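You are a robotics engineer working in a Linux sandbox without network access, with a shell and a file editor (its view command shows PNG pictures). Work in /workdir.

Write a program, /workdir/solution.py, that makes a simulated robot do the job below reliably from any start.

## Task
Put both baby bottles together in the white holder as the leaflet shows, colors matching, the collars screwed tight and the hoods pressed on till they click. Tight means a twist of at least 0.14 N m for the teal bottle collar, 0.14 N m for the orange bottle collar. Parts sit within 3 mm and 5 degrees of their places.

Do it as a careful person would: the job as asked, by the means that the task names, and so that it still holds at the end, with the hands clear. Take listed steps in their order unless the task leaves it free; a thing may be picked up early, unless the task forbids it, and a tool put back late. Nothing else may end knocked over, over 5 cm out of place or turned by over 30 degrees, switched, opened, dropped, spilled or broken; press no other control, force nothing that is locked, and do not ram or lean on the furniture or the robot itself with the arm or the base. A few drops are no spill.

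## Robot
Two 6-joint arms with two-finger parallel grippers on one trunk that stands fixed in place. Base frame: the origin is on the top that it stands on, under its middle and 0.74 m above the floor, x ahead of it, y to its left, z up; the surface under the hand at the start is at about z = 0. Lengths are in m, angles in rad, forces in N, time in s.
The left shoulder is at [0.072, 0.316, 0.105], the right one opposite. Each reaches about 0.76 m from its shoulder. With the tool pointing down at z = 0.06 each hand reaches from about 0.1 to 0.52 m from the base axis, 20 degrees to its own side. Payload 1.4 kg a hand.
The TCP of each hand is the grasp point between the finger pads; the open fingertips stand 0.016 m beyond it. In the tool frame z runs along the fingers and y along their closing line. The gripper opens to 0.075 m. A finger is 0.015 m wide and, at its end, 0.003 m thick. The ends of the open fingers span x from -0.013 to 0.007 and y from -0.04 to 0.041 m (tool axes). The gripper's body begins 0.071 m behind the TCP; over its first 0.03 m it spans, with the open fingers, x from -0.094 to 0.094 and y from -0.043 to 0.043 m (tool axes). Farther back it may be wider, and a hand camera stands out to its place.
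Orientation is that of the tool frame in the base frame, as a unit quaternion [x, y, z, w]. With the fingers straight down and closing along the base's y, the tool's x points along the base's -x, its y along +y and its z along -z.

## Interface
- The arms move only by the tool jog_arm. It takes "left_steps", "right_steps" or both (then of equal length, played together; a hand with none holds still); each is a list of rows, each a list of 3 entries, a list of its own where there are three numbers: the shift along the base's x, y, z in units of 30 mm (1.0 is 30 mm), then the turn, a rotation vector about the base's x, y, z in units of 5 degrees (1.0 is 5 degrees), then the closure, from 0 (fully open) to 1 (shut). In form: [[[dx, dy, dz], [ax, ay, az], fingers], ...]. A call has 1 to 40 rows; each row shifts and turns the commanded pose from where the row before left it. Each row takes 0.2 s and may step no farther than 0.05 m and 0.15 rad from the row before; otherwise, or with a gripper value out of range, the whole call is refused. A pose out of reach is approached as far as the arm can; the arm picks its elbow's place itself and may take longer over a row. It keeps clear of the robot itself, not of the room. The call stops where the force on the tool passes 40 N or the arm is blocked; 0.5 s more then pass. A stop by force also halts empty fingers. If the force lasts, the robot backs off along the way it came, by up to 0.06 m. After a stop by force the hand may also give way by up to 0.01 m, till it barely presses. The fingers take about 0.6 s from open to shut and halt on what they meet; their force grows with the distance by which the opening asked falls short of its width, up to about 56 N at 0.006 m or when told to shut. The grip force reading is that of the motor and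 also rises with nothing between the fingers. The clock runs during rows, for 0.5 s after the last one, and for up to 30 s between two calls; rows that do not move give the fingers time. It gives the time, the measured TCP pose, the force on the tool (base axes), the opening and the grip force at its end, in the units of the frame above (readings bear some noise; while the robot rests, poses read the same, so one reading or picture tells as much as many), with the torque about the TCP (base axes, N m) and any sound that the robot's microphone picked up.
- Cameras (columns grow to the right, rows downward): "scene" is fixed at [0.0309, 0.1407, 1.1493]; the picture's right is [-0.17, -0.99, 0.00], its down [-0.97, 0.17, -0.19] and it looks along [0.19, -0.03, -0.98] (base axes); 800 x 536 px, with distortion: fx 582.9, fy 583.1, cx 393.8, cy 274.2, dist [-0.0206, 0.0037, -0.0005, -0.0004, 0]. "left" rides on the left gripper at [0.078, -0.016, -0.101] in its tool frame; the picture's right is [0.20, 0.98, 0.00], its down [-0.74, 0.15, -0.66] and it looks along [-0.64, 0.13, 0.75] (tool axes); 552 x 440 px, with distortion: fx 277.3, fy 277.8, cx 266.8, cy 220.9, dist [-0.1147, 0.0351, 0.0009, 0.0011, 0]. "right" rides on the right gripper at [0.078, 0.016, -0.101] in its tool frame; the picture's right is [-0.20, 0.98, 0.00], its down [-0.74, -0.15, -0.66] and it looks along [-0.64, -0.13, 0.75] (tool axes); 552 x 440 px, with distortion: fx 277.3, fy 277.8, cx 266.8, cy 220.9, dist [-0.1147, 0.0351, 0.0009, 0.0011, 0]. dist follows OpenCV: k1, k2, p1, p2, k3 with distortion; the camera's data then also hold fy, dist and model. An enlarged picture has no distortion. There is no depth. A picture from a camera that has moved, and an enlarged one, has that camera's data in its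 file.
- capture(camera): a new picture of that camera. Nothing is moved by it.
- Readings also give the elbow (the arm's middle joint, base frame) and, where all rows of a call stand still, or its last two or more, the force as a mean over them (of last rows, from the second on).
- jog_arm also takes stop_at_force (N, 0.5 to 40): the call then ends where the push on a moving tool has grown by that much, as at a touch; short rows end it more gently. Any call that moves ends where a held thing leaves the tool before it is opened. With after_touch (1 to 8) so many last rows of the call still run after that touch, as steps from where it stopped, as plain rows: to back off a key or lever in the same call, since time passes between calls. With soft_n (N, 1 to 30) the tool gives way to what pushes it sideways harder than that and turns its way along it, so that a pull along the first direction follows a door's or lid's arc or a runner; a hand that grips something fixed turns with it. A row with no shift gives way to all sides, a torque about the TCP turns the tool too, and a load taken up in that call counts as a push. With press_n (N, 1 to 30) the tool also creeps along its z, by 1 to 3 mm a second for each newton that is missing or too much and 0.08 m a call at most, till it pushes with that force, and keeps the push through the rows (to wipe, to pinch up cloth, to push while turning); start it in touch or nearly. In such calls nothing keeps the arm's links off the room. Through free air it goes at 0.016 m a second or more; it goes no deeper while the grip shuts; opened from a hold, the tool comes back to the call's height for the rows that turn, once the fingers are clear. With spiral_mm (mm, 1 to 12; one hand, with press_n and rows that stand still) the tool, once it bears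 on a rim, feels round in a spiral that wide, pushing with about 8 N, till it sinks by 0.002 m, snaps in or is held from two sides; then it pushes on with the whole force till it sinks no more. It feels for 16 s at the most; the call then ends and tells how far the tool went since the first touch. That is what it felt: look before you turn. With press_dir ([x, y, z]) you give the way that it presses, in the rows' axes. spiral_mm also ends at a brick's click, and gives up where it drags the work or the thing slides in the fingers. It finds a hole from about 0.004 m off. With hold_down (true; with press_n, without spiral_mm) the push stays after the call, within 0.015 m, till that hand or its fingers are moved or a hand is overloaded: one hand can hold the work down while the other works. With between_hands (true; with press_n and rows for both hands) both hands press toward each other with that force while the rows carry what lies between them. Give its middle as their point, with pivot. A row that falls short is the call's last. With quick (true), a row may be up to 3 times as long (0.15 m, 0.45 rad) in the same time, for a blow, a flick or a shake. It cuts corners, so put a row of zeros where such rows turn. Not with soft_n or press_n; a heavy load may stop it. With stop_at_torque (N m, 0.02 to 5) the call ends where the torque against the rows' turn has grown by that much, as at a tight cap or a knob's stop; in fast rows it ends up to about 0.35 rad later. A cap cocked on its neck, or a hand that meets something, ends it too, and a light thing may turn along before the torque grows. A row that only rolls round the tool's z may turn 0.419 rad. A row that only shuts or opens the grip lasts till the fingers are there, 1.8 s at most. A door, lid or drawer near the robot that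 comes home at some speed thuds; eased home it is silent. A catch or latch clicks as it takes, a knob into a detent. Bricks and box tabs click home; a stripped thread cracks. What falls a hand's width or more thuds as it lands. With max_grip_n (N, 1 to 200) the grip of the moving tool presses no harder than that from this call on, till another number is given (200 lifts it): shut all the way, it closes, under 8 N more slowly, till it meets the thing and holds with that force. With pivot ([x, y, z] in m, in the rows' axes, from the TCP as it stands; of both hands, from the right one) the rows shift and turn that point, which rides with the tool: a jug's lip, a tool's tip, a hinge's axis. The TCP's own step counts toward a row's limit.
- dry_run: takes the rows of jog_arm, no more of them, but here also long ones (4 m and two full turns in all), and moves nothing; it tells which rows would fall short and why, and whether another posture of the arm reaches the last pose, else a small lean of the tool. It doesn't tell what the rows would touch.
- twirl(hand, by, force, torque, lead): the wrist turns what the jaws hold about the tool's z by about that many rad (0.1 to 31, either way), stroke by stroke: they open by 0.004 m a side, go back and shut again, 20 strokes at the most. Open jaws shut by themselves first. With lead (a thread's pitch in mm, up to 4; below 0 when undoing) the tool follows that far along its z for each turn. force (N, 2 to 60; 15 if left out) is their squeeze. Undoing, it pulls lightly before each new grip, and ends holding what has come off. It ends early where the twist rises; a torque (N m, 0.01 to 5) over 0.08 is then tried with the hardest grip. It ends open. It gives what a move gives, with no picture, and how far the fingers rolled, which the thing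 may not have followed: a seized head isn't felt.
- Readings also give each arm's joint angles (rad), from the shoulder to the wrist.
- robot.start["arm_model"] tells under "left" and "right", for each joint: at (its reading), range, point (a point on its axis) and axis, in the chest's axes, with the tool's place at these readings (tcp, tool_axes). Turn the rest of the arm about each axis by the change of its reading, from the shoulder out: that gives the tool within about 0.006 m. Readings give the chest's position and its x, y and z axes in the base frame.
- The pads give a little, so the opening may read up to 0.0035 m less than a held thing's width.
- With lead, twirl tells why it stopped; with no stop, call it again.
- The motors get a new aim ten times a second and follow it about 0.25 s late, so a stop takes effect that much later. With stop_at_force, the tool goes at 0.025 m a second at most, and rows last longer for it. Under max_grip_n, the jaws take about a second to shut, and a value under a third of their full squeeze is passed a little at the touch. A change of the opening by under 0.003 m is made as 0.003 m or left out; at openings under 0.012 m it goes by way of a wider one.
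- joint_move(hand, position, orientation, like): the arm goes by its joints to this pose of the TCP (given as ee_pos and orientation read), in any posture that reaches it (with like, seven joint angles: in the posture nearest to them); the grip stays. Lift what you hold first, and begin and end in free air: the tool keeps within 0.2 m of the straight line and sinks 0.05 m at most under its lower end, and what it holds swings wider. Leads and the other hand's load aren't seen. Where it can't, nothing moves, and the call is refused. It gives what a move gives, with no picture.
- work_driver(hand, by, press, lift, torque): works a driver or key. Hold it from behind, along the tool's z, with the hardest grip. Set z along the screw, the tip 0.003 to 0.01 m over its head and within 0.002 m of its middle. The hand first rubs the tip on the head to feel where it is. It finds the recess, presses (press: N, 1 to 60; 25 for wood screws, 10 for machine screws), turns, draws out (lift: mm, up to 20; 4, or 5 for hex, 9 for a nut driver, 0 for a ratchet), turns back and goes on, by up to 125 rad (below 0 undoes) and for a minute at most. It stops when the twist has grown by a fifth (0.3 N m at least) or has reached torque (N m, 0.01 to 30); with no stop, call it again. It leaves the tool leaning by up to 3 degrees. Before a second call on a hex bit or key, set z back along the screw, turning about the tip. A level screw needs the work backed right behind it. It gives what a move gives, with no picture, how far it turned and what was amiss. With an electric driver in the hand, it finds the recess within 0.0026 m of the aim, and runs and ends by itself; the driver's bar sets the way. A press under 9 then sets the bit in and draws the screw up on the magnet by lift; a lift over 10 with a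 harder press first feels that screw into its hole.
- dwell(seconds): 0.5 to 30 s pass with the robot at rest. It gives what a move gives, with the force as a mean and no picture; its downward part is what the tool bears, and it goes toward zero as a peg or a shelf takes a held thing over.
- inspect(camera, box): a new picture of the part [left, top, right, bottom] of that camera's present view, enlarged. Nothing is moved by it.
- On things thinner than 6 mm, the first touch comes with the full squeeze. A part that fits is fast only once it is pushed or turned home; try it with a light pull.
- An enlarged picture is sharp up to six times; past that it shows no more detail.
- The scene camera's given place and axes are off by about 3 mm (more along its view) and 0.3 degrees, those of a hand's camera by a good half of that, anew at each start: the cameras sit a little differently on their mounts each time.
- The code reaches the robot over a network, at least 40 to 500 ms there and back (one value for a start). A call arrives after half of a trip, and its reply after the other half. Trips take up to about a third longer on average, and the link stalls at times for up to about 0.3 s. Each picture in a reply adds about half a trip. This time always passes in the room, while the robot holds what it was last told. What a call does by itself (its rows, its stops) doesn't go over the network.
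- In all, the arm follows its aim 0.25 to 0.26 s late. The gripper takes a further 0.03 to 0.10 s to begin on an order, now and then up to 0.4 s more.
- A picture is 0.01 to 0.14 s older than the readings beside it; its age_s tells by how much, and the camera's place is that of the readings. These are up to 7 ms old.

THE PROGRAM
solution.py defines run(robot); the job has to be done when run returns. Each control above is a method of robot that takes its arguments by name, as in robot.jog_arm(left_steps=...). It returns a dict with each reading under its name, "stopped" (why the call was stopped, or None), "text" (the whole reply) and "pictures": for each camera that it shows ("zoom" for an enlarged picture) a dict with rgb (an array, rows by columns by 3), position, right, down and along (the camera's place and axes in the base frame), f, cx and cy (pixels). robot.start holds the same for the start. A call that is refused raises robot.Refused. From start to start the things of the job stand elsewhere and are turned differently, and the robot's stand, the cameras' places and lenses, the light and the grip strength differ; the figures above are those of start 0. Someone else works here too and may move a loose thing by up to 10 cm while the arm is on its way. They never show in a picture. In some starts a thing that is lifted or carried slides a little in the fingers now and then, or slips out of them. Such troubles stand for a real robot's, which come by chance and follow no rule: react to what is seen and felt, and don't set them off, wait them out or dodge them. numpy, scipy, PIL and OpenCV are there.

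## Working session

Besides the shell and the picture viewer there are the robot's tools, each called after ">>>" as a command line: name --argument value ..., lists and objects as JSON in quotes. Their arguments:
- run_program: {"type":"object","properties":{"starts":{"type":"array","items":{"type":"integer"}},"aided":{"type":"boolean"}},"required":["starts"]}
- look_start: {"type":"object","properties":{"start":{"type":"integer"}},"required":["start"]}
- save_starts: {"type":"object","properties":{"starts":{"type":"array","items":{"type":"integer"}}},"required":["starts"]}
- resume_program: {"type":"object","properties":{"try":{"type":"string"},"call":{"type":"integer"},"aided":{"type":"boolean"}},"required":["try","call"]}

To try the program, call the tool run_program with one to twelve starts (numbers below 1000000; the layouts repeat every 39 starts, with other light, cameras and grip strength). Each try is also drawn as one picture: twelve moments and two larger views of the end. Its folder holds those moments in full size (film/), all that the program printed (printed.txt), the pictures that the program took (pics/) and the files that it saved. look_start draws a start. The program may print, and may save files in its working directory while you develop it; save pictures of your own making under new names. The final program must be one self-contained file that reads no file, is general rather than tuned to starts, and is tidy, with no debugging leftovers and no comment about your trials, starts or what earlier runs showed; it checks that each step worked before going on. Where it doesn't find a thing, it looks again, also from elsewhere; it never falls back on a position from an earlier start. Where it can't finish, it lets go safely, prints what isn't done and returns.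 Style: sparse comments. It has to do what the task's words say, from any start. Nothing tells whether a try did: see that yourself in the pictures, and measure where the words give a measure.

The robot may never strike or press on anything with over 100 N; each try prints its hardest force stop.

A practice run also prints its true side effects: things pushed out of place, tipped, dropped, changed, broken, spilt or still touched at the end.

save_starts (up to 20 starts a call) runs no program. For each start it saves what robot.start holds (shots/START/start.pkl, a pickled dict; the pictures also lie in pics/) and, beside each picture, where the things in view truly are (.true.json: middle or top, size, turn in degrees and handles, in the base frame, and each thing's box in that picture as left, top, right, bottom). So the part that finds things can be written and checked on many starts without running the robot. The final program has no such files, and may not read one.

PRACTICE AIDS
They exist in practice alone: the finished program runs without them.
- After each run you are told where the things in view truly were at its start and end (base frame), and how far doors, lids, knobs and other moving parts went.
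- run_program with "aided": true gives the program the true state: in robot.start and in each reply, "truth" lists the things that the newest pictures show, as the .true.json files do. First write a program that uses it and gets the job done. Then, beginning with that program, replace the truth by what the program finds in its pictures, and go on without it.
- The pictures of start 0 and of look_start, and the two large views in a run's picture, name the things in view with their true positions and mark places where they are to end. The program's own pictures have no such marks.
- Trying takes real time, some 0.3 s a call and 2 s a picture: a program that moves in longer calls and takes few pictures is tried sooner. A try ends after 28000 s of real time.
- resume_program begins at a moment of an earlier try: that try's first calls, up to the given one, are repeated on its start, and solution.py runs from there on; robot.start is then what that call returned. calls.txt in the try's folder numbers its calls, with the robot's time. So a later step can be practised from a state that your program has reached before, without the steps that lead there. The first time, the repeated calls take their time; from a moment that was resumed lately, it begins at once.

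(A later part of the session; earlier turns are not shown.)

```bash
cd /workdir && cat src/parts.py src/find.py
```

```text
def bottle_shape(h, tint):
    profile = [(25, 0), (28, 3), (28, h - 41.3), (28.1, h - 41.2), (28.1, h - 25.4), (28, h - 25.3), (21.3, h - 15.5), (21.3, h)]
    return Lathe(profile, [WHITE] * 4 + [tint] + [WHITE] * 4, [(28.1, h - 41.2, tint, 1), (28.1, h - 25.4, tint, -1)])


def vent_shape(h):
    return Lathe([(3, 0), (5, 2), (5, h - 41), (17.4, h - 20), (17.4, h - 11), (21, h - 11), (21, h - 8), (10, h - 8), (10, h)], BLUE)


def teat_shape():
    return Lathe([(21, 0), (21, 3), (17.2, 3), (15.3, 15), (6.2, 25.4), (6.1, 34.2), (3.8, 38)], CREAM)


def collar_shape(tint):
    return Lathe([(27.9, 0), (27.9, 10.5), (23.7, 10.5), (23.7, 20)], tint, [(17.4, 20, tint, 0)])


def hood_shape(tint):
    return Lathe([(28, 0), (28, 18.3), (17.2, 44), (13.4, 48)], tint)


class Squashed:
    """A shape squeezed along its y."""

    def __init__(self, shape, ratio):
        self.shape, self.scale = shape, np.array([1, ratio, 1])

    def edges(self, eye):
        return self.shape.edges(eye / self.scale) * np.r_[self.scale, self.scale, 1 / self.scale, 1]


class Part:
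    """A part with its pose and that pose's covariance: in the base frame, or in the frame of the tool that holds it."""

    # Height of the grip (below zero: from the top), how far out on the fingers, width there, squeeze.
    GRIPS = {'bottle': (-0.033, 0.002, 0.056, 20), 'vent': (-0.0095, 0.008, 0.042, 20), 'teat': (0.015, 0.008, 0.033, 7),
             'collar': (0.012, 0.008, 0.056, 20), 'hood': (0.014, 0.008, 0.056, 10)}

    def __init__(self, name, kind, shape):
        self.name, self.kind, self.shape = name, kind, shape
        self.tint, self.soft = shape.tint[0], kind in ('teat', 'hood')
        self.level, self.tip, self.width, self.squeeze = self.GRIPS[kind]
        self.level %= shape.height
        self.span = min(self.width + 0.024, 0.075)
        self.T = self.cov = self.hand = None
        self.seated, self.members, self.refuted = False, [self], []

    def looks(self):
        squeezed = self.soft and self.hand is not None
        return Squashed(self.shape, np.clip((self.hand.opening + 0.0005) / self.width, 0.75, 1)) if squeezed else self.shape

    def spread(self, *sigmas):
        """Covariance of shifts, and of turns about the place of the grip."""
        return seen_from(standing(-self.level * UP), spread(*sigmas, 0))

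    def grasp(self, heading, tilt):
        """Tool poses in the part's frame."""
        R = tool_axes(heading, tilt)
        return pose(R, self.level * UP - self.tip * R[..., 2])

    def attitudes(self):
        """The ways in which the part can lie on the table, the usual one first."""
        slant = np.degrees(np.arctan2(self.shape.height - 0.013, 0.016))
        tilts = {'bottle': (0, 90), 'vent': (slant,), 'teat': (0, 115), 'collar': (0, 180, 90), 'hood': (0, 180, 113)}[self.kind]
        return [self.on_table(R) for R in rot(np.radians(tilts)[:, None] * [0, 1, 0])]

    def on_table(self, R):
        return pose(R, -R @ (self.level * UP) * [1, 1, 0] - (self.outline() @ R[2]).min() * UP)

    def rest(self, T):
        self.T, self.hand = pose(frame_along(T[:3, 2]), T[:3, 3]), None

    def headroom(self, T):
        """How far the fingers must rise from their grip to pass over the part at T."""
        return carry(T, self.outline())[:, 2].max() - carry(T, self.level * UP)[2] + 0.03

    def outline(self):
        return np.vstack([circle_edge(r, z, 0, n=14)[:, :3] for r, z in self.shape.P[1:-1]])

    def blocks(self):
        P, out = self.shape.P, []
        cuts = {'vent': (0, self.shape.height - 0.04), 'teat': (0, 0.004, 0.024), 'hood': (0, 0.032)}.get(self.kind, (0,))
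        for lo, hi in zip(cuts, cuts[1:] + (self.shape.height,)):
            r = np.interp(np.linspace(lo + 1e-4, hi - 1e-4, 50), P[1:-1, 1], P[1:-1, 0]).max()
            out.append(Block(self.T @ standing([0, 0, (lo + hi) / 2]), [r, r, (hi - lo) / 2], True))
        return out

    def balls(self):
        """Balls in the part's frame that roughly fill it."""
        P, out = self.shape.P, []
        for z in np.arange(0.006, self.shape.height, 0.012):
            r = np.interp(np.linspace(z - 0.006, z + 0.006, 9), P[1:-1, 1], P[1:-1, 0]).max()
            turns = np.arange(8) * np.pi / 4 if r > 0.01 else [0]
            out += [[max(r - 0.007, 0) * np.cos(a), max(r - 0.007, 0) * np.sin(a), z, 0.007] for a in turns]
        return np.array(out)


class Stack:
    """A hole of the holder, the parts that belong there, and the heights of those that are in place."""
    FLOOR, PITCH, TRAVEL = 0.006, 0.003, 0.006
    hand, soft = None, False

    def __init__(self, colour, tint, size, x, height):
        self.colour, self.x, self.level = colour, x, height / 1000
        self.parts = [Part(f'{size} bottle', 'bottle', bottle_shape(height, tint)), Part(f'{size} vent', 'vent', vent_shape(height + 1)),
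                      Part('teat', 'teat', teat_shape()), Part(f'{colour} collar', 'collar', collar_shape(tint)),
                      Part(f'{colour} hood', 'hood', hood_shape(tint))]
        self.members, self.fast, self.T, self.cov = {}, set(), None, None

    def height(self, part):
        """Where the part comes to rest before it is screwed or pressed."""
        return {'bottle': 0, 'vent': 0.01, 'teat': self.level + 0.003, 'collar': self.level - 0.005, 'hood': self.level + 0.001}[part.kind]

    def above(self, z):
        return standing(carry(self.T, self.level * UP) + (z - self.level) * UP)

    def rest(self, T):
        self.T = T
        for part, z in self.members.items():
            part.T = T @ standing(z * UP)

    def steady(self):
        """Take the stack to stand upright under its rim, as it does when left alone."""
        self.rest(standing([*self.above(0)[:2, 3], self.FLOOR]))
        self.cov = loose(self.T, 1.5, 0.5, 0, 0.4)

    def looks(self):
        return self

    def outline(self):
        P = np.vstack([part.outline() + z * UP for part, z in self.members.items()])
        return P[P[:, 2] > self.level - 0.05]

    def edges(self, eye):
        out = []
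        for part, z in self.members.items():
            E = part.shape.edges(eye - z * UP) + np.r_[z * UP, np.zeros(7)]
            for other, h in self.members.items():
                if other is not part:
                    E = E[~other.shape.hides(eye - h * UP, E[:, :3] - h * UP, 0.985, 0.0005)]
            out.append(E)
        return np.vstack(out)


def ramp(x, lo, hi):
    return np.clip((x - lo) / (hi - lo), 0, 1)


def placed(x, y, heading):
    return pose(rot(np.multiply.outer(heading, UP)), np.stack(np.broadcast_arrays(x, y, 0.0), -1))


class Sheet:
    """A flat shape given by its corners."""

    def __init__(self, corners, tint):
        self.corners = C = np.array(corners, float)
        sides = zip(C, np.roll(C, -1, 0))
        self.E = np.vstack([line_edge(a, b, unit((a + b) / 2 - C.mean(0)), tint, int(np.linalg.norm(b - a) / 0.006)) for a, b in sides])

    def edges(self, eye):
        return self.E


LEAFLET = Sheet([[0, -0.21, 0.002], [0, 0.21, 0.002], [0.141, 0.21, 0.265], [0.141, -0.21, 0.265]], WHITE)
STAND = Sheet([[-0.135, -0.034, 0.006], [0.135, -0.034, 0.006], [0.135, 0.034, 0.006], [-0.135, 0.034, 0.006]], GREEN)


class Chart(View):
    """Pictures from one place, joined as if taken straight down, a pixel to a millimetre of the table."""
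    FAR, LEFT, SIZE = 0.95, 0.95, (1900, 1000)

    def __init__(self, eye):
        super().__init__(dict(rgb=np.zeros((*self.SIZE[::-1], 3), np.uint8), f=eye[2] * 1000, position=eye,
                              cx=(self.LEFT - eye[1]) * 1000, cy=(self.FAR - eye[0]) * 1000,
                              right=[0, -1, 0], down=[-1, 0, 0], along=[0, 0, -1]))
        self.known = np.zeros((self.h, self.w), bool)

    def shown(self, view, balls):
        """The homography from the view, and which pixels of the chart it shows past the balls."""
        mask = np.zeros((view.h, view.w), np.uint8)
        mask[4:-4, 4:-4] = 1
        C = carry(inv(view.T), balls[:, :3])
        for centre, radius in zip(C, balls[:, 3]):
            if centre[2] > radius:
                cv2.circle(mask, np.round(view.pixel(centre)).astype(int).tolist(), int(view.f * radius / centre[2] * 1.05), 0, -1)
        K = lambda v: np.array([[v.f, 0, v.c[0]], [0, v.f, v.c[1]], [0, 0, 1]])
        H = K(self) @ self.T[:3, :3].T @ view.T[:3, :3] @ np.linalg.inv(K(view))
        ahead = np.add.outer(*(np.arange(n) * g for n, g in zip(self.SIZE[::-1], np.linalg.inv(H)[2, 1::-1]))) > -np.linalg.inv(H)[2, 2]
        return H, (cv2.warpPerspective(mask, H, self.SIZE, flags=cv2.INTER_NEAREST) > 0) & ahead

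    def add(self, view, balls):
        H, shown = self.shown(view, balls)
        new = shown & ~self.known
        self.rgb[new] = cv2.warpPerspective(view.rgb, H, self.SIZE, flags=cv2.INTER_CUBIC)[new]
        self.known |= shown

    def colour(self):
        """Maps of how much each pixel looks like each tint, judged against the table around it."""
        self.blurs = {}
        self.sure = cv2.erode(self.known.astype(np.uint8), np.ones((7, 7), np.uint8)).astype(np.float32)
        R, G, B = cv2.split(self.logs(1.0))
        C = np.dstack([R - G, B - G, G])
        small, sure, middle = C[::4, ::4], self.sure[::4, ::4] > 0, np.s_[108:212, 112:362]
        table = wood = np.median(small[middle][sure[middle]], 0)
        vivid = np.clip(-wood[1] / 0.58, 0.85, 2.5)
        for sigma, within in ((15, [0.1, 0.25, 0.6]), (12, [0.05, 0.1, 0.5])):
            bare = (sure & (np.abs(small - table) < np.multiply(within, vivid)).all(2)).astype(np.float32)
            blur = lambda image: cv2.GaussianBlur(image, (0, 0), sigma)
            table = (blur(small * bare[..., None]) + 1e-3 * wood) / (blur(bare) + 1e-3)[..., None]
        red, blue, light = cv2.split((C - cv2.resize(table, self.SIZE)).astype(np.float32))
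        red, blue = red / vivid ** 0.5, blue / vivid
        pale, cold, lit = blue - 2 * red - 0.2 * light, ramp(-red, 0.27, 0.37), ramp(light, -1.0, -0.7)
        maps = {TEAL: ramp(-red - blue, -0.05, 0.2) * ramp(-red, 0.3, 0.5), ORANGE: ramp(red, 0.06, 0.18) * ramp(-blue, 0.15, 0.35),
                BLUE: ramp(blue + red, 0.0, 0.12) * ramp(blue, 0.3, 0.5) * ramp(-red, 0.22, 0.34),
                GREEN: cold * ramp(red, -0.8, -0.6) * ramp(-blue, -0.62, -0.5) * ramp(blue, 0.08, 0.25) * lit,
                WHITE: ramp(pale, 0.2, 0.45) * (1 - cold) * lit, CREAM: ramp(pale, 0.08, 0.22) * (1 - cold) * lit}
        self.maps = {tint: (m * self.sure).astype(np.float32) for tint, m in maps.items()}
        self.odd = (np.hypot(red, blue) > 0.4).astype(np.float32) * lit * self.sure
        grain = cv2.GaussianBlur(np.abs(G - cv2.GaussianBlur(G, (0, 0), 4)), (0, 0), 3)
        self.busy = ramp(grain, 0.025, 0.05) * ramp(-np.hypot(red, blue), -0.5, -0.35) * self.sure
        top = np.argwhere(cv2.morphologyEx(bare, cv2.MORPH_OPEN, np.ones((9, 9))))
        self.table = np.zeros_like(self.sure)
        if len(top):
            cv2.fillPoly(self.table, [cv2.convexHull(4 * top[:, ::-1].astype(np.int32))], 1)
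        for image in (self.odd, self.busy, self.maps[ORANGE]):
            image *= self.table
        self.near = cv2.dilate(self.table, np.ones((121, 121)))

    def on_table(self, p):
        return -0.1 < p[0] < 0.8 and sample(self.near, self.project([[[*p[:2], 0]]]))[0, 0] > 0.5

    def bare(self, P):
        """Whether the points (m, n, 3) lie over the table, 0.05 m or more from its edge."""
        return sample(cv2.erode(self.table, np.ones((101, 101))), self.project(P * [1, 1, 0])) > 0.5

    def clutter(self, width):
        """Outlines of the patches that are not table and are that many mm wide at least."""
        odd = cv2.morphologyEx(self.odd, cv2.MORPH_CLOSE, np.ones((width // 6, width // 6))) > 0.5
        odd = cv2.morphologyEx(odd.astype(np.uint8), cv2.MORPH_OPEN, np.ones((width, width)))
        return cv2.findContours(odd, cv2.RETR_EXTERNAL, cv2.CHAIN_APPROX_SIMPLE)[0]

    def plain(self, points):
        """Whether the chart shows an even ground at all the points."""
        uv = self.project(points)[None]
        return sample(self.sure, uv).min() > 0.5 and np.ptp(sample(self.logs(1.0), uv)[..., 1]) < 0.2

    def hidden(self, P):
        return sample(self.sure, self.project(P)[None])[0] < 0.5

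    def outline(self, shape, T):
        T = inv(self.T) @ T
        E = shape.edges(inv(T)[:3, 3])
        uv, n, C = image_edges(self, E, T)
        weight = np.linalg.norm(self.pixel(C + 0.001 * E[:, 3:6] @ T[:3, :3].T) - uv, axis=1)
        return uv, n, E[:, 9].astype(int), weight, self.T[2, 3] - C[:, 2].mean()

    def hull(self, points):
        return cv2.convexHull(np.clip(self.project(points), -5000, 5000).astype(np.int32))

    def cover(self, hull, grow):
        for image in (self.sure, self.odd, self.busy, *self.maps.values()):
            cv2.fillPoly(image, [hull], 0)
            cv2.polylines(image, [hull], True, 0, 2 * grow)

    def seeds(self, tint, size):
        """Pixels amid patches of the tint that are about that many mm wide."""
        image = np.maximum(self.maps[tint], 0.6 * self.busy) if tint == CREAM else self.maps[tint]
        small = cv2.resize(image, None, fx=0.25, fy=0.25, interpolation=cv2.INTER_AREA)
        small = cv2.GaussianBlur(small, (0, 0), size / 12) - cv2.GaussianBlur(small, (0, 0), size / 5)
        peaks = (small == cv2.dilate(small, np.ones((int(size / 8) * 2 + 1,) * 2))) & (small > 0.05)
        uv = np.argwhere(peaks)[:, ::-1] * 4 + 1.5
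        return uv[np.argsort(-small[peaks])]

    def slide(self, shape, T, reach, step):
        """How well its tints fill the shape's outline at best, and where, when it is slid over the table from T."""
        uv, n, tints, weight, height = self.outline(shape, T)
        shifts = np.stack(np.meshgrid(*[np.arange(-reach, reach + 1, step)] * 2), -1).reshape(-1, 1, 2)
        score = np.zeros(len(shifts))
        for tint in np.unique(tints):
            pick = np.flatnonzero(tints == tint)[::2]
            inner, outer = (sample(self.maps[tint], uv[pick] + shifts + n[pick] * d * step) for d in (-1.0, 0.8))
            edge = self.edginess(uv[pick] + shifts, n[pick], tint, 2.0) * sample(self.sure, uv[pick] + shifts)
            score += (inner * (1 - outer) + edge) @ weight[pick] / weight.sum()
        best = np.argmax(score)
        return score[best], shifted(T, np.r_[-shifts[best, 0, ::-1], 0] * (self.T[2, 3] - height) / self.f)

    def support(self, shape, T):
        """Share of the visible outline that the picture bears out, that outline's length and its share of the whole."""
        uv, n, tints, weight, _ = self.outline(shape, T)
        seen = weight * sample(self.sure, uv[None])[0]
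        edge = np.clip(responses(self, uv, n, tints, 1.3, 2).max(1), 0, None) ** 2
        inner = uv - np.multiply.outer([3, 6], n)
        fill = np.choose(tints, [sample(self.maps[tint], inner).max(0) for tint in range(len(TINT))])
        return seen @ ((0.5 + 0.5 * fill) * edge / (edge + 0.07 ** 2)) / (seen.sum() + 1e-9), seen.sum(), seen.sum() / weight.sum()

    def match(self, shape, tint, rest, size, reach, step, turns, rng, most=8):
        """Sightings (share borne out, length, pose) of a shape that rests on the table in the given way."""
        round = isinstance(shape, Lathe)
        middle = carry(rest, shape.edges(9 * UP)[:, :3]).mean(0)
        spots = [p for p in self.at_height(self.seeds(tint, size), middle[2]) if self.on_table(p)]
        found, out = [], []
        for spot in spots[:most]:
            starts = placed(*spot[:2], turns[:1] if round and abs(rest[2, 2]) > 0.99 else turns) @ shifted(rest, -middle * [1, 1, 0])
            found.append(max((self.slide(shape, T, reach, step) for T in starts), key=lambda s: s[0]))
        for score, T in sorted(found, key=lambda s: -s[0])[:4]:
            if score > 0.15:
                T = self.slide(shape, T, reach // 2, step)[1]
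                cov = loose(T, step, 1.0, np.degrees(turns[1] - turns[0]) / 2, 0.3, round)
                T = self.T @ Fit(self, shape, inv(self.T) @ T, cov, self.hidden, rng).T
                share, length, seen = self.support(shape, T)
                if seen > 0.4:
                    out.append((share, length, T))
        return sorted(out, key=lambda s: -s[1] * (s[0] - 0.3))
```

```bash
cd /workdir && cat src/rig.py src/scout.py
```

```text
class Trouble(Exception):
    """A step did not work out."""


def blend(A, B, t):
    t = np.asarray(t, float)[:, None]
    return pose(rot(t * rotvec(B[:3, :3] @ A[:3, :3].T)) @ A[:3, :3], A[:3, 3] + t * (B[:3, 3] - A[:3, 3]))


def steps(poses):
    return np.diff(poses[:, :3, 3], axis=0), rotvec(poses[1:, :3, :3] @ np.swapaxes(poses[:-1, :3, :3], 1, 2))


class Rig:
    """The robot with what is known of the room: moves in true coordinates, and looks."""

    def __init__(self, robot):
        self.robot, self.now, self.rng = robot, robot.start, np.random.default_rng(0)
        self.arms = {side: Arm(side) for side in ('left', 'right')}
        self.lens = {name: View(robot.start['pictures'][name]) for name in ('left', 'right', 'scene')}
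        mounts = {side: inv(self.reading(arm)) @ self.lens[side].T for side, arm in self.arms.items()}
        self.cal = Calibration(self.arms, dict(mounts, scene=self.lens['scene'].T))
        self.stacks = [Stack('orange', ORANGE, 'short', Holder.HOLE, 90), Stack('teal', TEAL, 'tall', -Holder.HOLE, 140)]
        self.parts = [part for stack in self.stacks for part in stack.parts]
        self.others, self.heard, self.holder_found, self.moving = [], '', False, True

    def call(self, control, **arguments):
        reply = getattr(self.robot, control)(**arguments)
        self.now, self.heard = {**self.now, **reply}, self.heard + str(reply.get('heard', ''))
        for side, arm in self.arms.items():
            arm.opening = self.now[side + '_opening']
        return reply

    def reading(self, arm):
        return pose(Rot.from_quat(self.now[arm.side + '_orientation']).as_matrix(), self.now[arm.side + '_ee_pos'])

    def joints(self, arm, T=None):
        T = self.reading(arm) if T is None else T
        return arm.kin.ik(T[:3, :3], T[:3, 3])[0]

    def tool(self, arm):
        return arm.true(self.joints(arm))

    def partner(self, arm):
        return self.arms['left' if arm.side == 'right' else 'right']

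    def where(self, part):
        return part.T if part.hand is None else self.tool(part.hand) @ part.T

    def held(self, arm):
        return next((part for part in self.parts if part.hand is arm), None)

    def missing(self):
        return [part for part in self.parts if part.T is None]

    def blocks(self, skip=()):
        out = self.others + [Block(lifted(self.cal.holder(), 0.016), [0.102, 0.05, 0.016])] * self.holder_found
        return out + [b for p in self.parts if p.T is not None and p.hand is None and p not in skip for b in p.blocks()]

    def load(self, arm):
        if part := self.held(arm):
            return np.c_[carry(part.T, part.balls()[:, :3]), part.balls()[:, 3]]

    def room(self, arm, floor=0.0):
        """Clearance of the arm's postures; parts that have not been found may stand anywhere."""
        other, floor = self.partner(arm), max([floor] + [part.shape.height for part in self.missing()])
        blocks, load, balls = self.blocks(), self.load(arm), other.balls(self.joints(other), load=self.load(other))
        return lambda Q: clearance(arm, Q, blocks, balls, None, load, floor=floor)

    def jog(self, arm, shifts, turns, **options):
        rows = [[(s / 0.03).tolist(), (np.degrees(t) / 5).tolist(), arm.closure] for s, t in zip(shifts, turns)]
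        for i in range(0, len(rows), 40):
            self.moving = True
            if stopped := self.call('jog_arm', **{arm.side + '_steps': rows[i:i + 40]}, **options)['stopped']:
                return stopped

    def follow(self, arm, Q, speed=1.0, **options):
        """Run through finely spaced joint readings, easing in and out; gives the reason of a stop."""
        shifts, turns = steps(arm.kin.fk(Q))
        size = np.maximum(np.linalg.norm(shifts, axis=1) / 0.04, np.linalg.norm(turns, axis=1) / 0.12) / speed
        along = np.r_[0, np.cumsum(size + 1e-9)]
        n = int(along[-1]) + 1 + 2 * (along[-1] > 1)
        pace = np.r_[0, np.cumsum(np.minimum(np.minimum(np.arange(n), np.arange(n)[::-1]) + 1, 3))]
        Q = np.stack([np.interp(pace / pace[-1] * along[-1], along, q) for q in Q.T], 1)
        shifts, turns = steps(arm.kin.fk(Q))
        if max(np.linalg.norm(shifts, axis=1).max() / 0.049, np.linalg.norm(turns, axis=1).max() / 0.148) > 1:
            return self.follow(arm, Q, speed * 0.85, **options)
        return self.jog(arm, shifts, turns, **options)

    def glide(self, arm, poses, speed=0.4, **options):
        """Take the tool from where it is through true poses."""
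        Q, margin = arm.solve(poses)
        if margin.min() < -0.15 or np.abs(np.diff(Q, axis=0)).max(initial=0) > 0.6:
            raise Trouble('the way is out of reach')
        return self.follow(arm, np.vstack([self.joints(arm), Q[1:]]), speed, **options)

    def line(self, arm, T, speed=0.4, **options):
        return self.glide(arm, blend(self.tool(arm), T, np.linspace(0, 1, 16)), speed, **options)

    def settle(self, arm, T, within=0.0006):
        for _ in range(3):
            far, turned = gap(self.tool(arm), T)
            if far < within and turned < 0.01:
                return
            self.line(arm, T)

    def lower(self, arm, T):
        """Go down to T by short moves; false, with the push taken back, where something holds the tool up."""
        start = self.tool(arm)
        aims = blend(start, T, np.linspace(0, 1, int(gap(start, T)[0] / 0.008) + 2))
        lag = 0.0
        for aim in aims[1:]:
            self.line(arm, lifted(aim, lag), 0.2)
            lag = self.tool(arm)[2, 3] - aim[2, 3]
            if lag > 0.005:
                self.line(arm, lifted(self.tool(arm), lag))
                return False
        return True

    def travel(self, arm, goal, margin=0.025, speed=1.0, floor=0.0):
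        for _ in range(3):
            if np.abs(self.joints(arm) - goal).max() < 0.01:
                return
            path = find_route(arm, self.joints(arm), goal, self.room(arm, floor), self.rng, margin)
            if path is None:
                raise Trouble('no free way')
            Q = np.vstack([between(a, b, 0.01) for a, b in zip(path, path[1:])])
            if stopped := self.follow(arm, Q, speed):
                raise Trouble(f'stopped on the way ({stopped})')
            if np.linalg.norm((self.joints(arm) - goal) * LEVER) < 0.015:
                return
        raise Trouble('the arm does not get there')

    def fingers(self, arm, opening, force=200):
        arm.closure = float(np.clip(1 - opening / 0.075, 0, 1))
        self.jog(arm, np.zeros((1, 3)), np.zeros((1, 3)), max_grip_n=force)

    def frame(self, camera, points, margin):
        """The part of the camera's picture that shows the points."""
        arm, lens = self.arms.get(camera), self.lens[camera]
        C = carry(inv(self.cal.camera(camera, arm and self.joints(arm))), points)
        C = C[C[:, 2] > 0.03]
        if len(C):
            uv, pad = lens.distort(lens.pixel(C)), margin * lens.f / C[:, 2:]
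            lo, hi = np.maximum((uv - pad).min(0), 0), np.minimum((uv + pad).max(0), [lens.w, lens.h])
            return [*map(int, lo), *map(int, hi)] if (hi - lo).min() > 20 else None

    def picture(self, camera, box=None):
        """A picture, or its enlarged part, with the camera's calibrated pose."""
        if self.moving:
            self.call('dwell', seconds=0.6)
            self.moving = False
        arm = self.arms.get(camera)
        if box:
            view = View(self.call('inspect', camera=camera, box=box)['pictures']['zoom'])
        else:
            view = View(self.call('capture', camera=camera)['pictures'][camera])
        view.name, view.q = camera, arm and self.joints(arm, view.T @ inv(self.cal.mounts[camera]))
        view.T = self.cal.camera(camera, view.q)
        return view

    def hidden(self, camera, eye, target=None, q=None):
        """A test for points that the arms or other things hide from the eye."""
        centres, radii = [], []
        for side, arm in self.arms.items():
            C, r = arm.balls(q if side == camera and q is not None else self.joints(arm))
            keep = slice(-len(STALK) if side == camera else None)
            centres, radii = centres + [C[keep] - eye], radii + [r[keep]]
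        C, r = np.vstack(centres), np.concatenate(radii)
        solids = [(p.shape, inv(self.where(p))) for p in self.parts if p.T is not None and not (target and p in target.members)]
        if self.holder_found and target is not None:
            solids.append((Holder(), inv(self.cal.holder())))

        def test(P):
            d = P - eye
            t = np.clip(d @ C.T / np.sum(d * d, 1)[:, None], 0, 1)
            out = (np.linalg.norm(t[..., None] * d[:, None] - C, axis=-1) < r).any(1)
            for shape, back in solids:
                out |= shape.hides(carry(back, eye), carry(back, P), 0.985, 0.0005)
            return out
        return test

    def fit(self, view, shape, T, cov, target=None):
        return Fit(view, shape, T, cov, self.hidden(view.name, view.T[:3, 3], target), self.rng)

    def see_holder(self, view):
        fit = self.fit(view, Holder(), *self.cal.prior(view.name, view.q))
        good = fit.quality > 0.6 and fit.seen > 0.25 and self.cal.update(view.name, view.q, fit.T, fit.info)
        view.T = self.cal.camera(view.name, view.q)
        return good

    def see(self, view, body, wide=None):
        """Refine the pose of a part or stack, in the wide covariance if that suits the picture better; false if it is not there."""
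        if body.hand is None:
            frame, doubt = np.eye(4), 2 * self.cal.doubt(view.name, view.q)
        else:
            frame, doubt = body.hand.true(view.q), spread(0.5, 0.5, 0.5, 0.15, 0.15, 0.15)
        T = inv(view.T) @ frame @ body.T
        fit = self.fit(view, body.looks(), T, body.cov + seen_from(T, doubt), body)
        if wide is not None and fit.quality < 0.85:
            other = self.fit(view, body.looks(), T, wide + seen_from(T, doubt), body)
            fit = other if other.quality > fit.quality + 0.1 and other.seen > 0.7 * fit.seen else fit
        if fit.quality < 0.4 or fit.seen < 0.2:
            return False
        ray, squeezed = unit(inv(T)[:3, 3] - body.level * UP), body.soft and body.hand is not None
        noise = spread(0.4, 0.4, 0.4, *[2.5 if squeezed else 0.7] * 3)
        noise[:3, :3] += np.outer(ray, ray) * (0.003 if squeezed else 0.001) ** 2
        T, body.cov = fit.tempered(seen_from(standing(-body.level * UP), noise))
        body.T = T = inv(frame) @ view.T @ T
        if body.hand is None:
            body.rest(T)
            body.cov = seen_from(inv(T) @ body.T, body.cov)
        return True

    def close_up(self, camera, bodies, margin=0.012):
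        return self.picture(camera, self.frame(camera, np.vstack([carry(self.where(b), b.outline()) for b in bodies]), margin))

    def look_at_holder(self, camera, margin=0.012):
        return self.see_holder(self.picture(camera, self.frame(camera, self.holder_corners(), margin)))

    def holder_corners(self):
        return carry(self.cal.holder(), [[x, y, Holder.TOP] for x in (-0.1, 0.1) for y in (-0.05, 0.05)])

    def viewpoints(self, arm, points, near, far, target=None, floor=0.0):
        """Free postures from which the hand's camera sees the points, and the camera's places."""
        n, u = 2500, self.rng.uniform
        middle = points.mean(0)
        heading = np.arctan2(*(middle - arm.kin.base)[1::-1]) + u(-1.9, 1.9, n)
        aim = unit([-0.4, 0.1 * -arm.kin.s, 0.9])
        R = tool_axes(heading, u(-0.3, 0.8, n))
        aims = unit(aim + u([-0.05, -0.25, 0], [0.15, 0.25, 0], (n, 3)))
        R = R @ rot(u(-0.5, 0.5, (n, 1)) * aim)
        eyes = middle - u(near, far, (n, 1)) * np.einsum('nij,nj->ni', R, aims)
        Q, free = arm.solve(pose(R, eyes - R @ self.cal.mounts[arm.side][:3, 3]))
        Q, eyes = Q[free > 0.08][:400], eyes[free > 0.08][:400]
        clear = np.flatnonzero(self.room(arm, floor)(Q) > 0.025)[:80] if len(Q) else []
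        clear = [i for i in clear if self.hidden(arm.side, eyes[i], target, Q[i])(points).mean() < 0.3]
        return Q[clear], eyes[clear]

    def calibrate(self, arm, views=6):
        """Look at the holder from well spread postures, above all parts, to learn the arm's true geometry."""
        points, floor = carry(self.cal.holder(), Holder().edges(UP)[::6, :3]), max(p.shape.height for p in self.parts)
        Q, used, good = self.viewpoints(arm, points, 0.24, 0.42, floor=floor)[0], [], 0
        while len(Q) > len(used) and good < views and len(used) < good + 4:
            novelty = np.min([np.linalg.norm((Q - q) * [1, 1, 1, 1, 1, 0.5], axis=1) for q in used or [self.joints(arm)]], 0)
            used.append(Q[np.argmax(novelty if used else -novelty)])
            self.travel(arm, used[-1], 0.03, floor=floor)
            good += self.look_at_holder(arm.side, 0.012 if good else 0.045)
        return good >= 3


HOME = np.array([-0.7, -0.5, 1.5, 1.2, 1.57, 0])


def overlap(a, b):
    a, b = a.astype(np.float32), b.astype(np.float32)
    return cv2.intersectConvexConvex(a, b)[0] > 0.4 * min(cv2.contourArea(a), cv2.contourArea(b))


class Sighting:
    """A pose that a chart suggests for a part; the usual attitude and places not yet found empty count for more."""

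    def __init__(self, chart, part, share, length, T, usual):
        clear = part.kind == 'bottle'
        refuted = sum(np.linalg.norm(carry(T, part.level * UP) - p) < 0.015 and T[:3, 2] @ z > 0.9 for p, z in part.refuted)
        self.name, self.T, self.hull = part.name, T, chart.hull(carry(T, part.outline()))
        self.worth = length * (share - (0.33 if clear else 0.5)) * (1 if usual else 0.5) * 0.25 ** refuted
        self.sure = share > (0.5 if clear else 0.7) + 0.1 * (not usual) and not refuted


class Scout(Rig):
    """Finds the holder, the parts and what stands in the way."""
    # Tint, width of its patch, reach and step of the search in mm, and headings tried.
    FURNITURE = {'leaflet': (LEAFLET, WHITE, 250, 140, 7, range(-30, 31, 5)), 'holder': (Holder(), WHITE, 110, 50, 4, range(0, 360, 8)),
                 'stand': (STAND, GREEN, 100, 90, 4, range(0, 180, 4))}

    def __init__(self, robot):
        super().__init__(robot)
        self.places, self.shares, self.pegs, self.clutter, self.guesses = {}, {}, [], [], []
        self.calibrated, self.table = False, None

    def park(self, arm, swing=HOME[0]):
        self.travel(arm, np.r_[swing, HOME[1:]])

    def rise(self):
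        """Lift both hands from the shoulder, clear of whatever stands on the table."""
        for arm in self.arms.values():
            q = self.joints(arm)
            high = q - [0, 0.45, 0, 0, 0, 0]
            if stopped := self.follow(arm, np.vstack([between(q, high, 0.01), between(high, HOME, 0.01)])):
                raise Trouble(f'stopped on the way ({stopped})')

    def chart(self, camera, boxes, chart=None):
        balls = [np.c_[self.arms[side].balls(self.joints(self.arms[side]))][:-len(STALK) if side == camera else None]
                 + [0, 0, 0, 0.003 if side == camera else 0.015] for side in self.arms]
        mast = np.c_[np.linspace([0, 0, 0.05], [-0.2, 0, 0.55], 20), np.full(20, 0.04)]
        for box in boxes:
            view = self.picture(camera, box)
            chart = chart or Chart(view.T[:3, 3])
            chart.add(view, np.vstack(balls + [mast]))
        return chart

    def read_furniture(self, chart):
        for name, (shape, tint, size, reach, step, turns) in self.FURNITURE.items():
            if self.shares.get(name, 0) < 0.78:
                for share, _, T in chart.match(shape, tint, np.eye(4), size, reach, step, np.radians(turns), self.rng, 3)[:1]:
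                    if share > self.shares.get(name, 0.55):
                        self.shares[name], self.places[name] = share, placed(*T[:2, 3], np.arctan2(T[1, 0], T[0, 0]))
                        if name == 'holder':
                            self.move_holder(self.places[name])
                        if name == 'stand':
                            self.pegs = carry(T, [[x, 0, 0] for x in (-0.1, -0.045, 0.045, 0.1)])
            if name == 'leaflet' and name in self.places:
                chart.cover(chart.hull(carry(self.places[name], np.vstack([LEAFLET.corners, [[0.193, y, 0] for y in (-0.21, 0.21)]]))), 3)
        self.pegs = [p for p in self.pegs if not chart.plain(p + np.mgrid[-8:9:4, -8:9:4, 25:46:20].reshape(3, -1).T / 1000)]
        if self.holder_found:
            chart.cover(chart.hull(np.vstack([self.holder_corners(), self.holder_corners() * [1, 1, 0]])), 2)

    def move_holder(self, T):
        change = T @ inv(self.cal.holder())
        self.cal.loosen(6, T)
        self.holder_found = True
        for stack in self.stacks:
            if stack.members:
                stack.rest(change @ stack.T)

    def sightings(self, chart):
        """The set of sightings of the missing parts that explains most without one covering another."""
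        wanted, seen = [part.name for part in self.missing()], []
        for part in {part.name: part for part in self.missing()}.values():
            size, reach = {'vent': (25, 54), 'bottle': (56, 45)}.get(part.kind, (2000 * part.shape.radius, 18))
            for k, rest in enumerate(part.attitudes()):
                for found in chart.match(part.shape, part.tint, rest, size, reach, 3, np.radians(range(0, 360, 15)), self.rng):
                    seen.append(Sighting(chart, part, *found, k == 0))
        seen, best = [s for s in seen if s.worth > 0], []
        for _ in range(60):
            chosen = []
            for s in sorted(seen, key=lambda s: -s.worth * self.rng.uniform(0.3, 1)):
                if sum(c.name == s.name for c in chosen) < wanted.count(s.name) and not any(overlap(s.hull, c.hull) for c in chosen):
                    chosen.append(s)
            best = max(best, chosen, key=lambda some: sum(s.worth for s in some))
        return best

    def adopt(self, sighting):
        """Give a missing part that pose, unless another part is there."""
        for part in [part for part in self.missing() if part.name == sighting.name][:1]:
            inside = carry(sighting.T, part.balls()[:, :3])
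            if all(b.distance(inside).min() > -0.002 for p in self.parts if p.T is not None for b in p.blocks()):
                part.rest(sighting.T)
                part.cov = loose(part.T, 4, 1, 4, 0.5)

    def read(self, chart, overhead=False):
        """Take from a chart what is still missing."""
        chart.colour()
        self.read_furniture(chart)
        large = chart.clutter(90)
        known = [part for part in self.parts if part.T is not None]
        for outline in large + tuple(chart.hull(carry(part.T, part.outline())) for part in known):
            chart.cover(outline, 3)
        if overhead or self.calibrated:
            for sighting in self.sightings(chart):
                chart.cover(sighting.hull, 10)
                self.adopt(sighting) if sighting.sure else self.guesses.append(sighting)
        if overhead:
            self.clutter = []
            if 'stand' in self.places:
                chart.cover(chart.hull(carry(self.places['stand'], np.vstack([STAND.corners, STAND.corners + 0.04 * UP]))), 8)
            for outline in large + chart.clutter(14):
                (x, y), size, angle = cv2.minAreaRect(1000 * chart.at_height(outline[:, 0], 0)[:, :2].astype(np.float32))
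                half = np.r_[np.array(size) / 2000, min(min(size) / 700, 0.2)]
                self.clutter.append(Block(placed(x / 1000, y / 1000, np.radians(angle)), half))
        self.furnish()

    def furnish(self):
        """List the obstacles, less those guessed at where a part or the robot turned out to be."""
        solid = [carry(p.T, p.balls()[:, :3]) for p in self.parts if p.T is not None and p.hand is None]
        solid = np.vstack(solid + [b.T[:3, 3] + [0, y, 0] for b in FIXTURES for y in (-0.08, 0, 0.08)])
        guessed = self.clutter + [post(*p[:2], 0.012, 0.047) for p in self.pegs]
        self.others = [b for b in guessed if b.distance(solid).min() > 0]
        if 'stand' in self.places:
            self.others.append(Block(self.places['stand'], [0.135, 0.034, 0.006]))
        if 'leaflet' in self.places:
            self.others += [Block(self.places['leaflet'] @ pose(rot([0, 0.492, 0]), [0.0705, 0, 0.1325]), [0.004, 0.213, 0.152]),
                            Block(self.places['leaflet'] @ standing([0.14, 0, 0.06]), [0.055, 0.21, 0.06])]

    def overview(self):
        """Chart the table from the scene camera, swinging the arms aside for as long as something is missing."""
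        lens, chart = self.lens['scene'], None
        tiles = [[int(v) for v in np.array([x, y, x + 0.53, y + 0.53]) * ([lens.w, lens.h] * 2)] for x in (0, 0.47) for y in (0, 0.47)]
        for swings in ((HOME[0], -2.0), (0.5,)) if not self.calibrated else ((HOME[0],), (-2.0,), (0.5,)):
            for swing in swings:
                for arm in self.arms.values():
                    self.park(arm, swing)
                chart = self.chart('scene', tiles, chart)
            self.read(chart, True)
            if not self.missing() and (self.calibrated or min(self.shares.get(name, 0) for name in self.FURNITURE) > 0.7):
                break
        for arm in self.arms.values():
            self.park(arm)
        return chart

    def peer(self, spot):
        """Chart the table round a spot with a hand's camera, from as steeply above as it gets."""
        points = spot + np.mgrid[-1:2, -1:2, 0:1].reshape(3, -1).T * 0.06
        arm = self.arms['left' if spot[1] > 0 else 'right']
        Q, eyes = self.viewpoints(arm, points, 0.3, 0.55)
        if len(Q):
            self.park(self.partner(arm))
            self.travel(arm, Q[np.argmax(unit(eyes - spot)[:, 2] + self.rng.uniform(0, 0.15, len(Q)))])
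            self.read(self.chart(arm.side, [self.frame(arm.side, points, 0.13)]))

    def comb(self, chart, done):
        """Peer at doubtful sightings first, then at the table, beginning where the scene camera saw least."""
        spots = np.mgrid[0.08:0.6:0.22, -0.77:0.8:0.22, 0:1].reshape(3, -1).T
        around = chart.project(spots[:, None] + np.mgrid[-5:6, -5:6, 0:1].reshape(3, -1).T * 0.022)
        unseen = 1 - sample(chart.known.astype(np.float32), around).mean(1)
        spots = [spots[i] for i in np.argsort(np.abs(spots[:, 1]) - unseen) if chart.on_table(spots[i])]
        for spot in [s.T[:3, 3] * [1, 1, 0] for s in sorted(self.guesses, key=lambda s: -s.worth)
                     if s.name in [part.name for part in self.missing()]][:4] + spots:
            if done():
                return
            self.peer(spot)

    def survey(self):
        """Find the holder and all parts whose place is not known."""
        self.guesses = []
        if self.holder_found:
            for arm in self.arms.values():
                self.park(arm)
            self.cal.loosen(2)
            if not self.look_at_holder('scene', 0.03) and not any(stack.members for stack in self.stacks):
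                self.shares['holder'] = 0.55
            self.check_table()
            if not self.missing() and self.calibrated and self.shares['holder'] > 0.55:
                return
        chart = self.table = self.overview()
        self.comb(chart, lambda: self.holder_found)
        if not self.holder_found:
            raise Trouble('the holder is not to be seen')
        self.look_at_holder('scene', 0.03)
        if not self.calibrated:
            for arm in self.arms.values():
                learnt = self.calibrate(arm)
                self.park(arm)
                if not learnt:
                    raise Trouble(f'the {arm.side} camera does not find the holder')
            self.calibrated = True
        self.comb(chart, lambda: not self.missing())
        for sighting in sorted(self.guesses, key=lambda s: -s.worth):
            self.adopt(sighting)
        self.furnish()

    def check_table(self):
        """Forget the loose parts that the scene camera shows to be gone; true if there are none."""
        parts = [p for p in self.parts if p.T is not None and p.hand is None and not p.seated]
        view = self.close_up('scene', parts, 0.03) if parts else None
        fits = [self.fit(view, p.shape, inv(view.T) @ p.T, loose(p.T, 4, 2, 3, 0.5), p) for p in parts]
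        gone = [p for p, fit in zip(parts, fits) if fit.quality < 0.3 and fit.seen > 0.8]
        for part in gone:
            part.T = None
        return not gone
```

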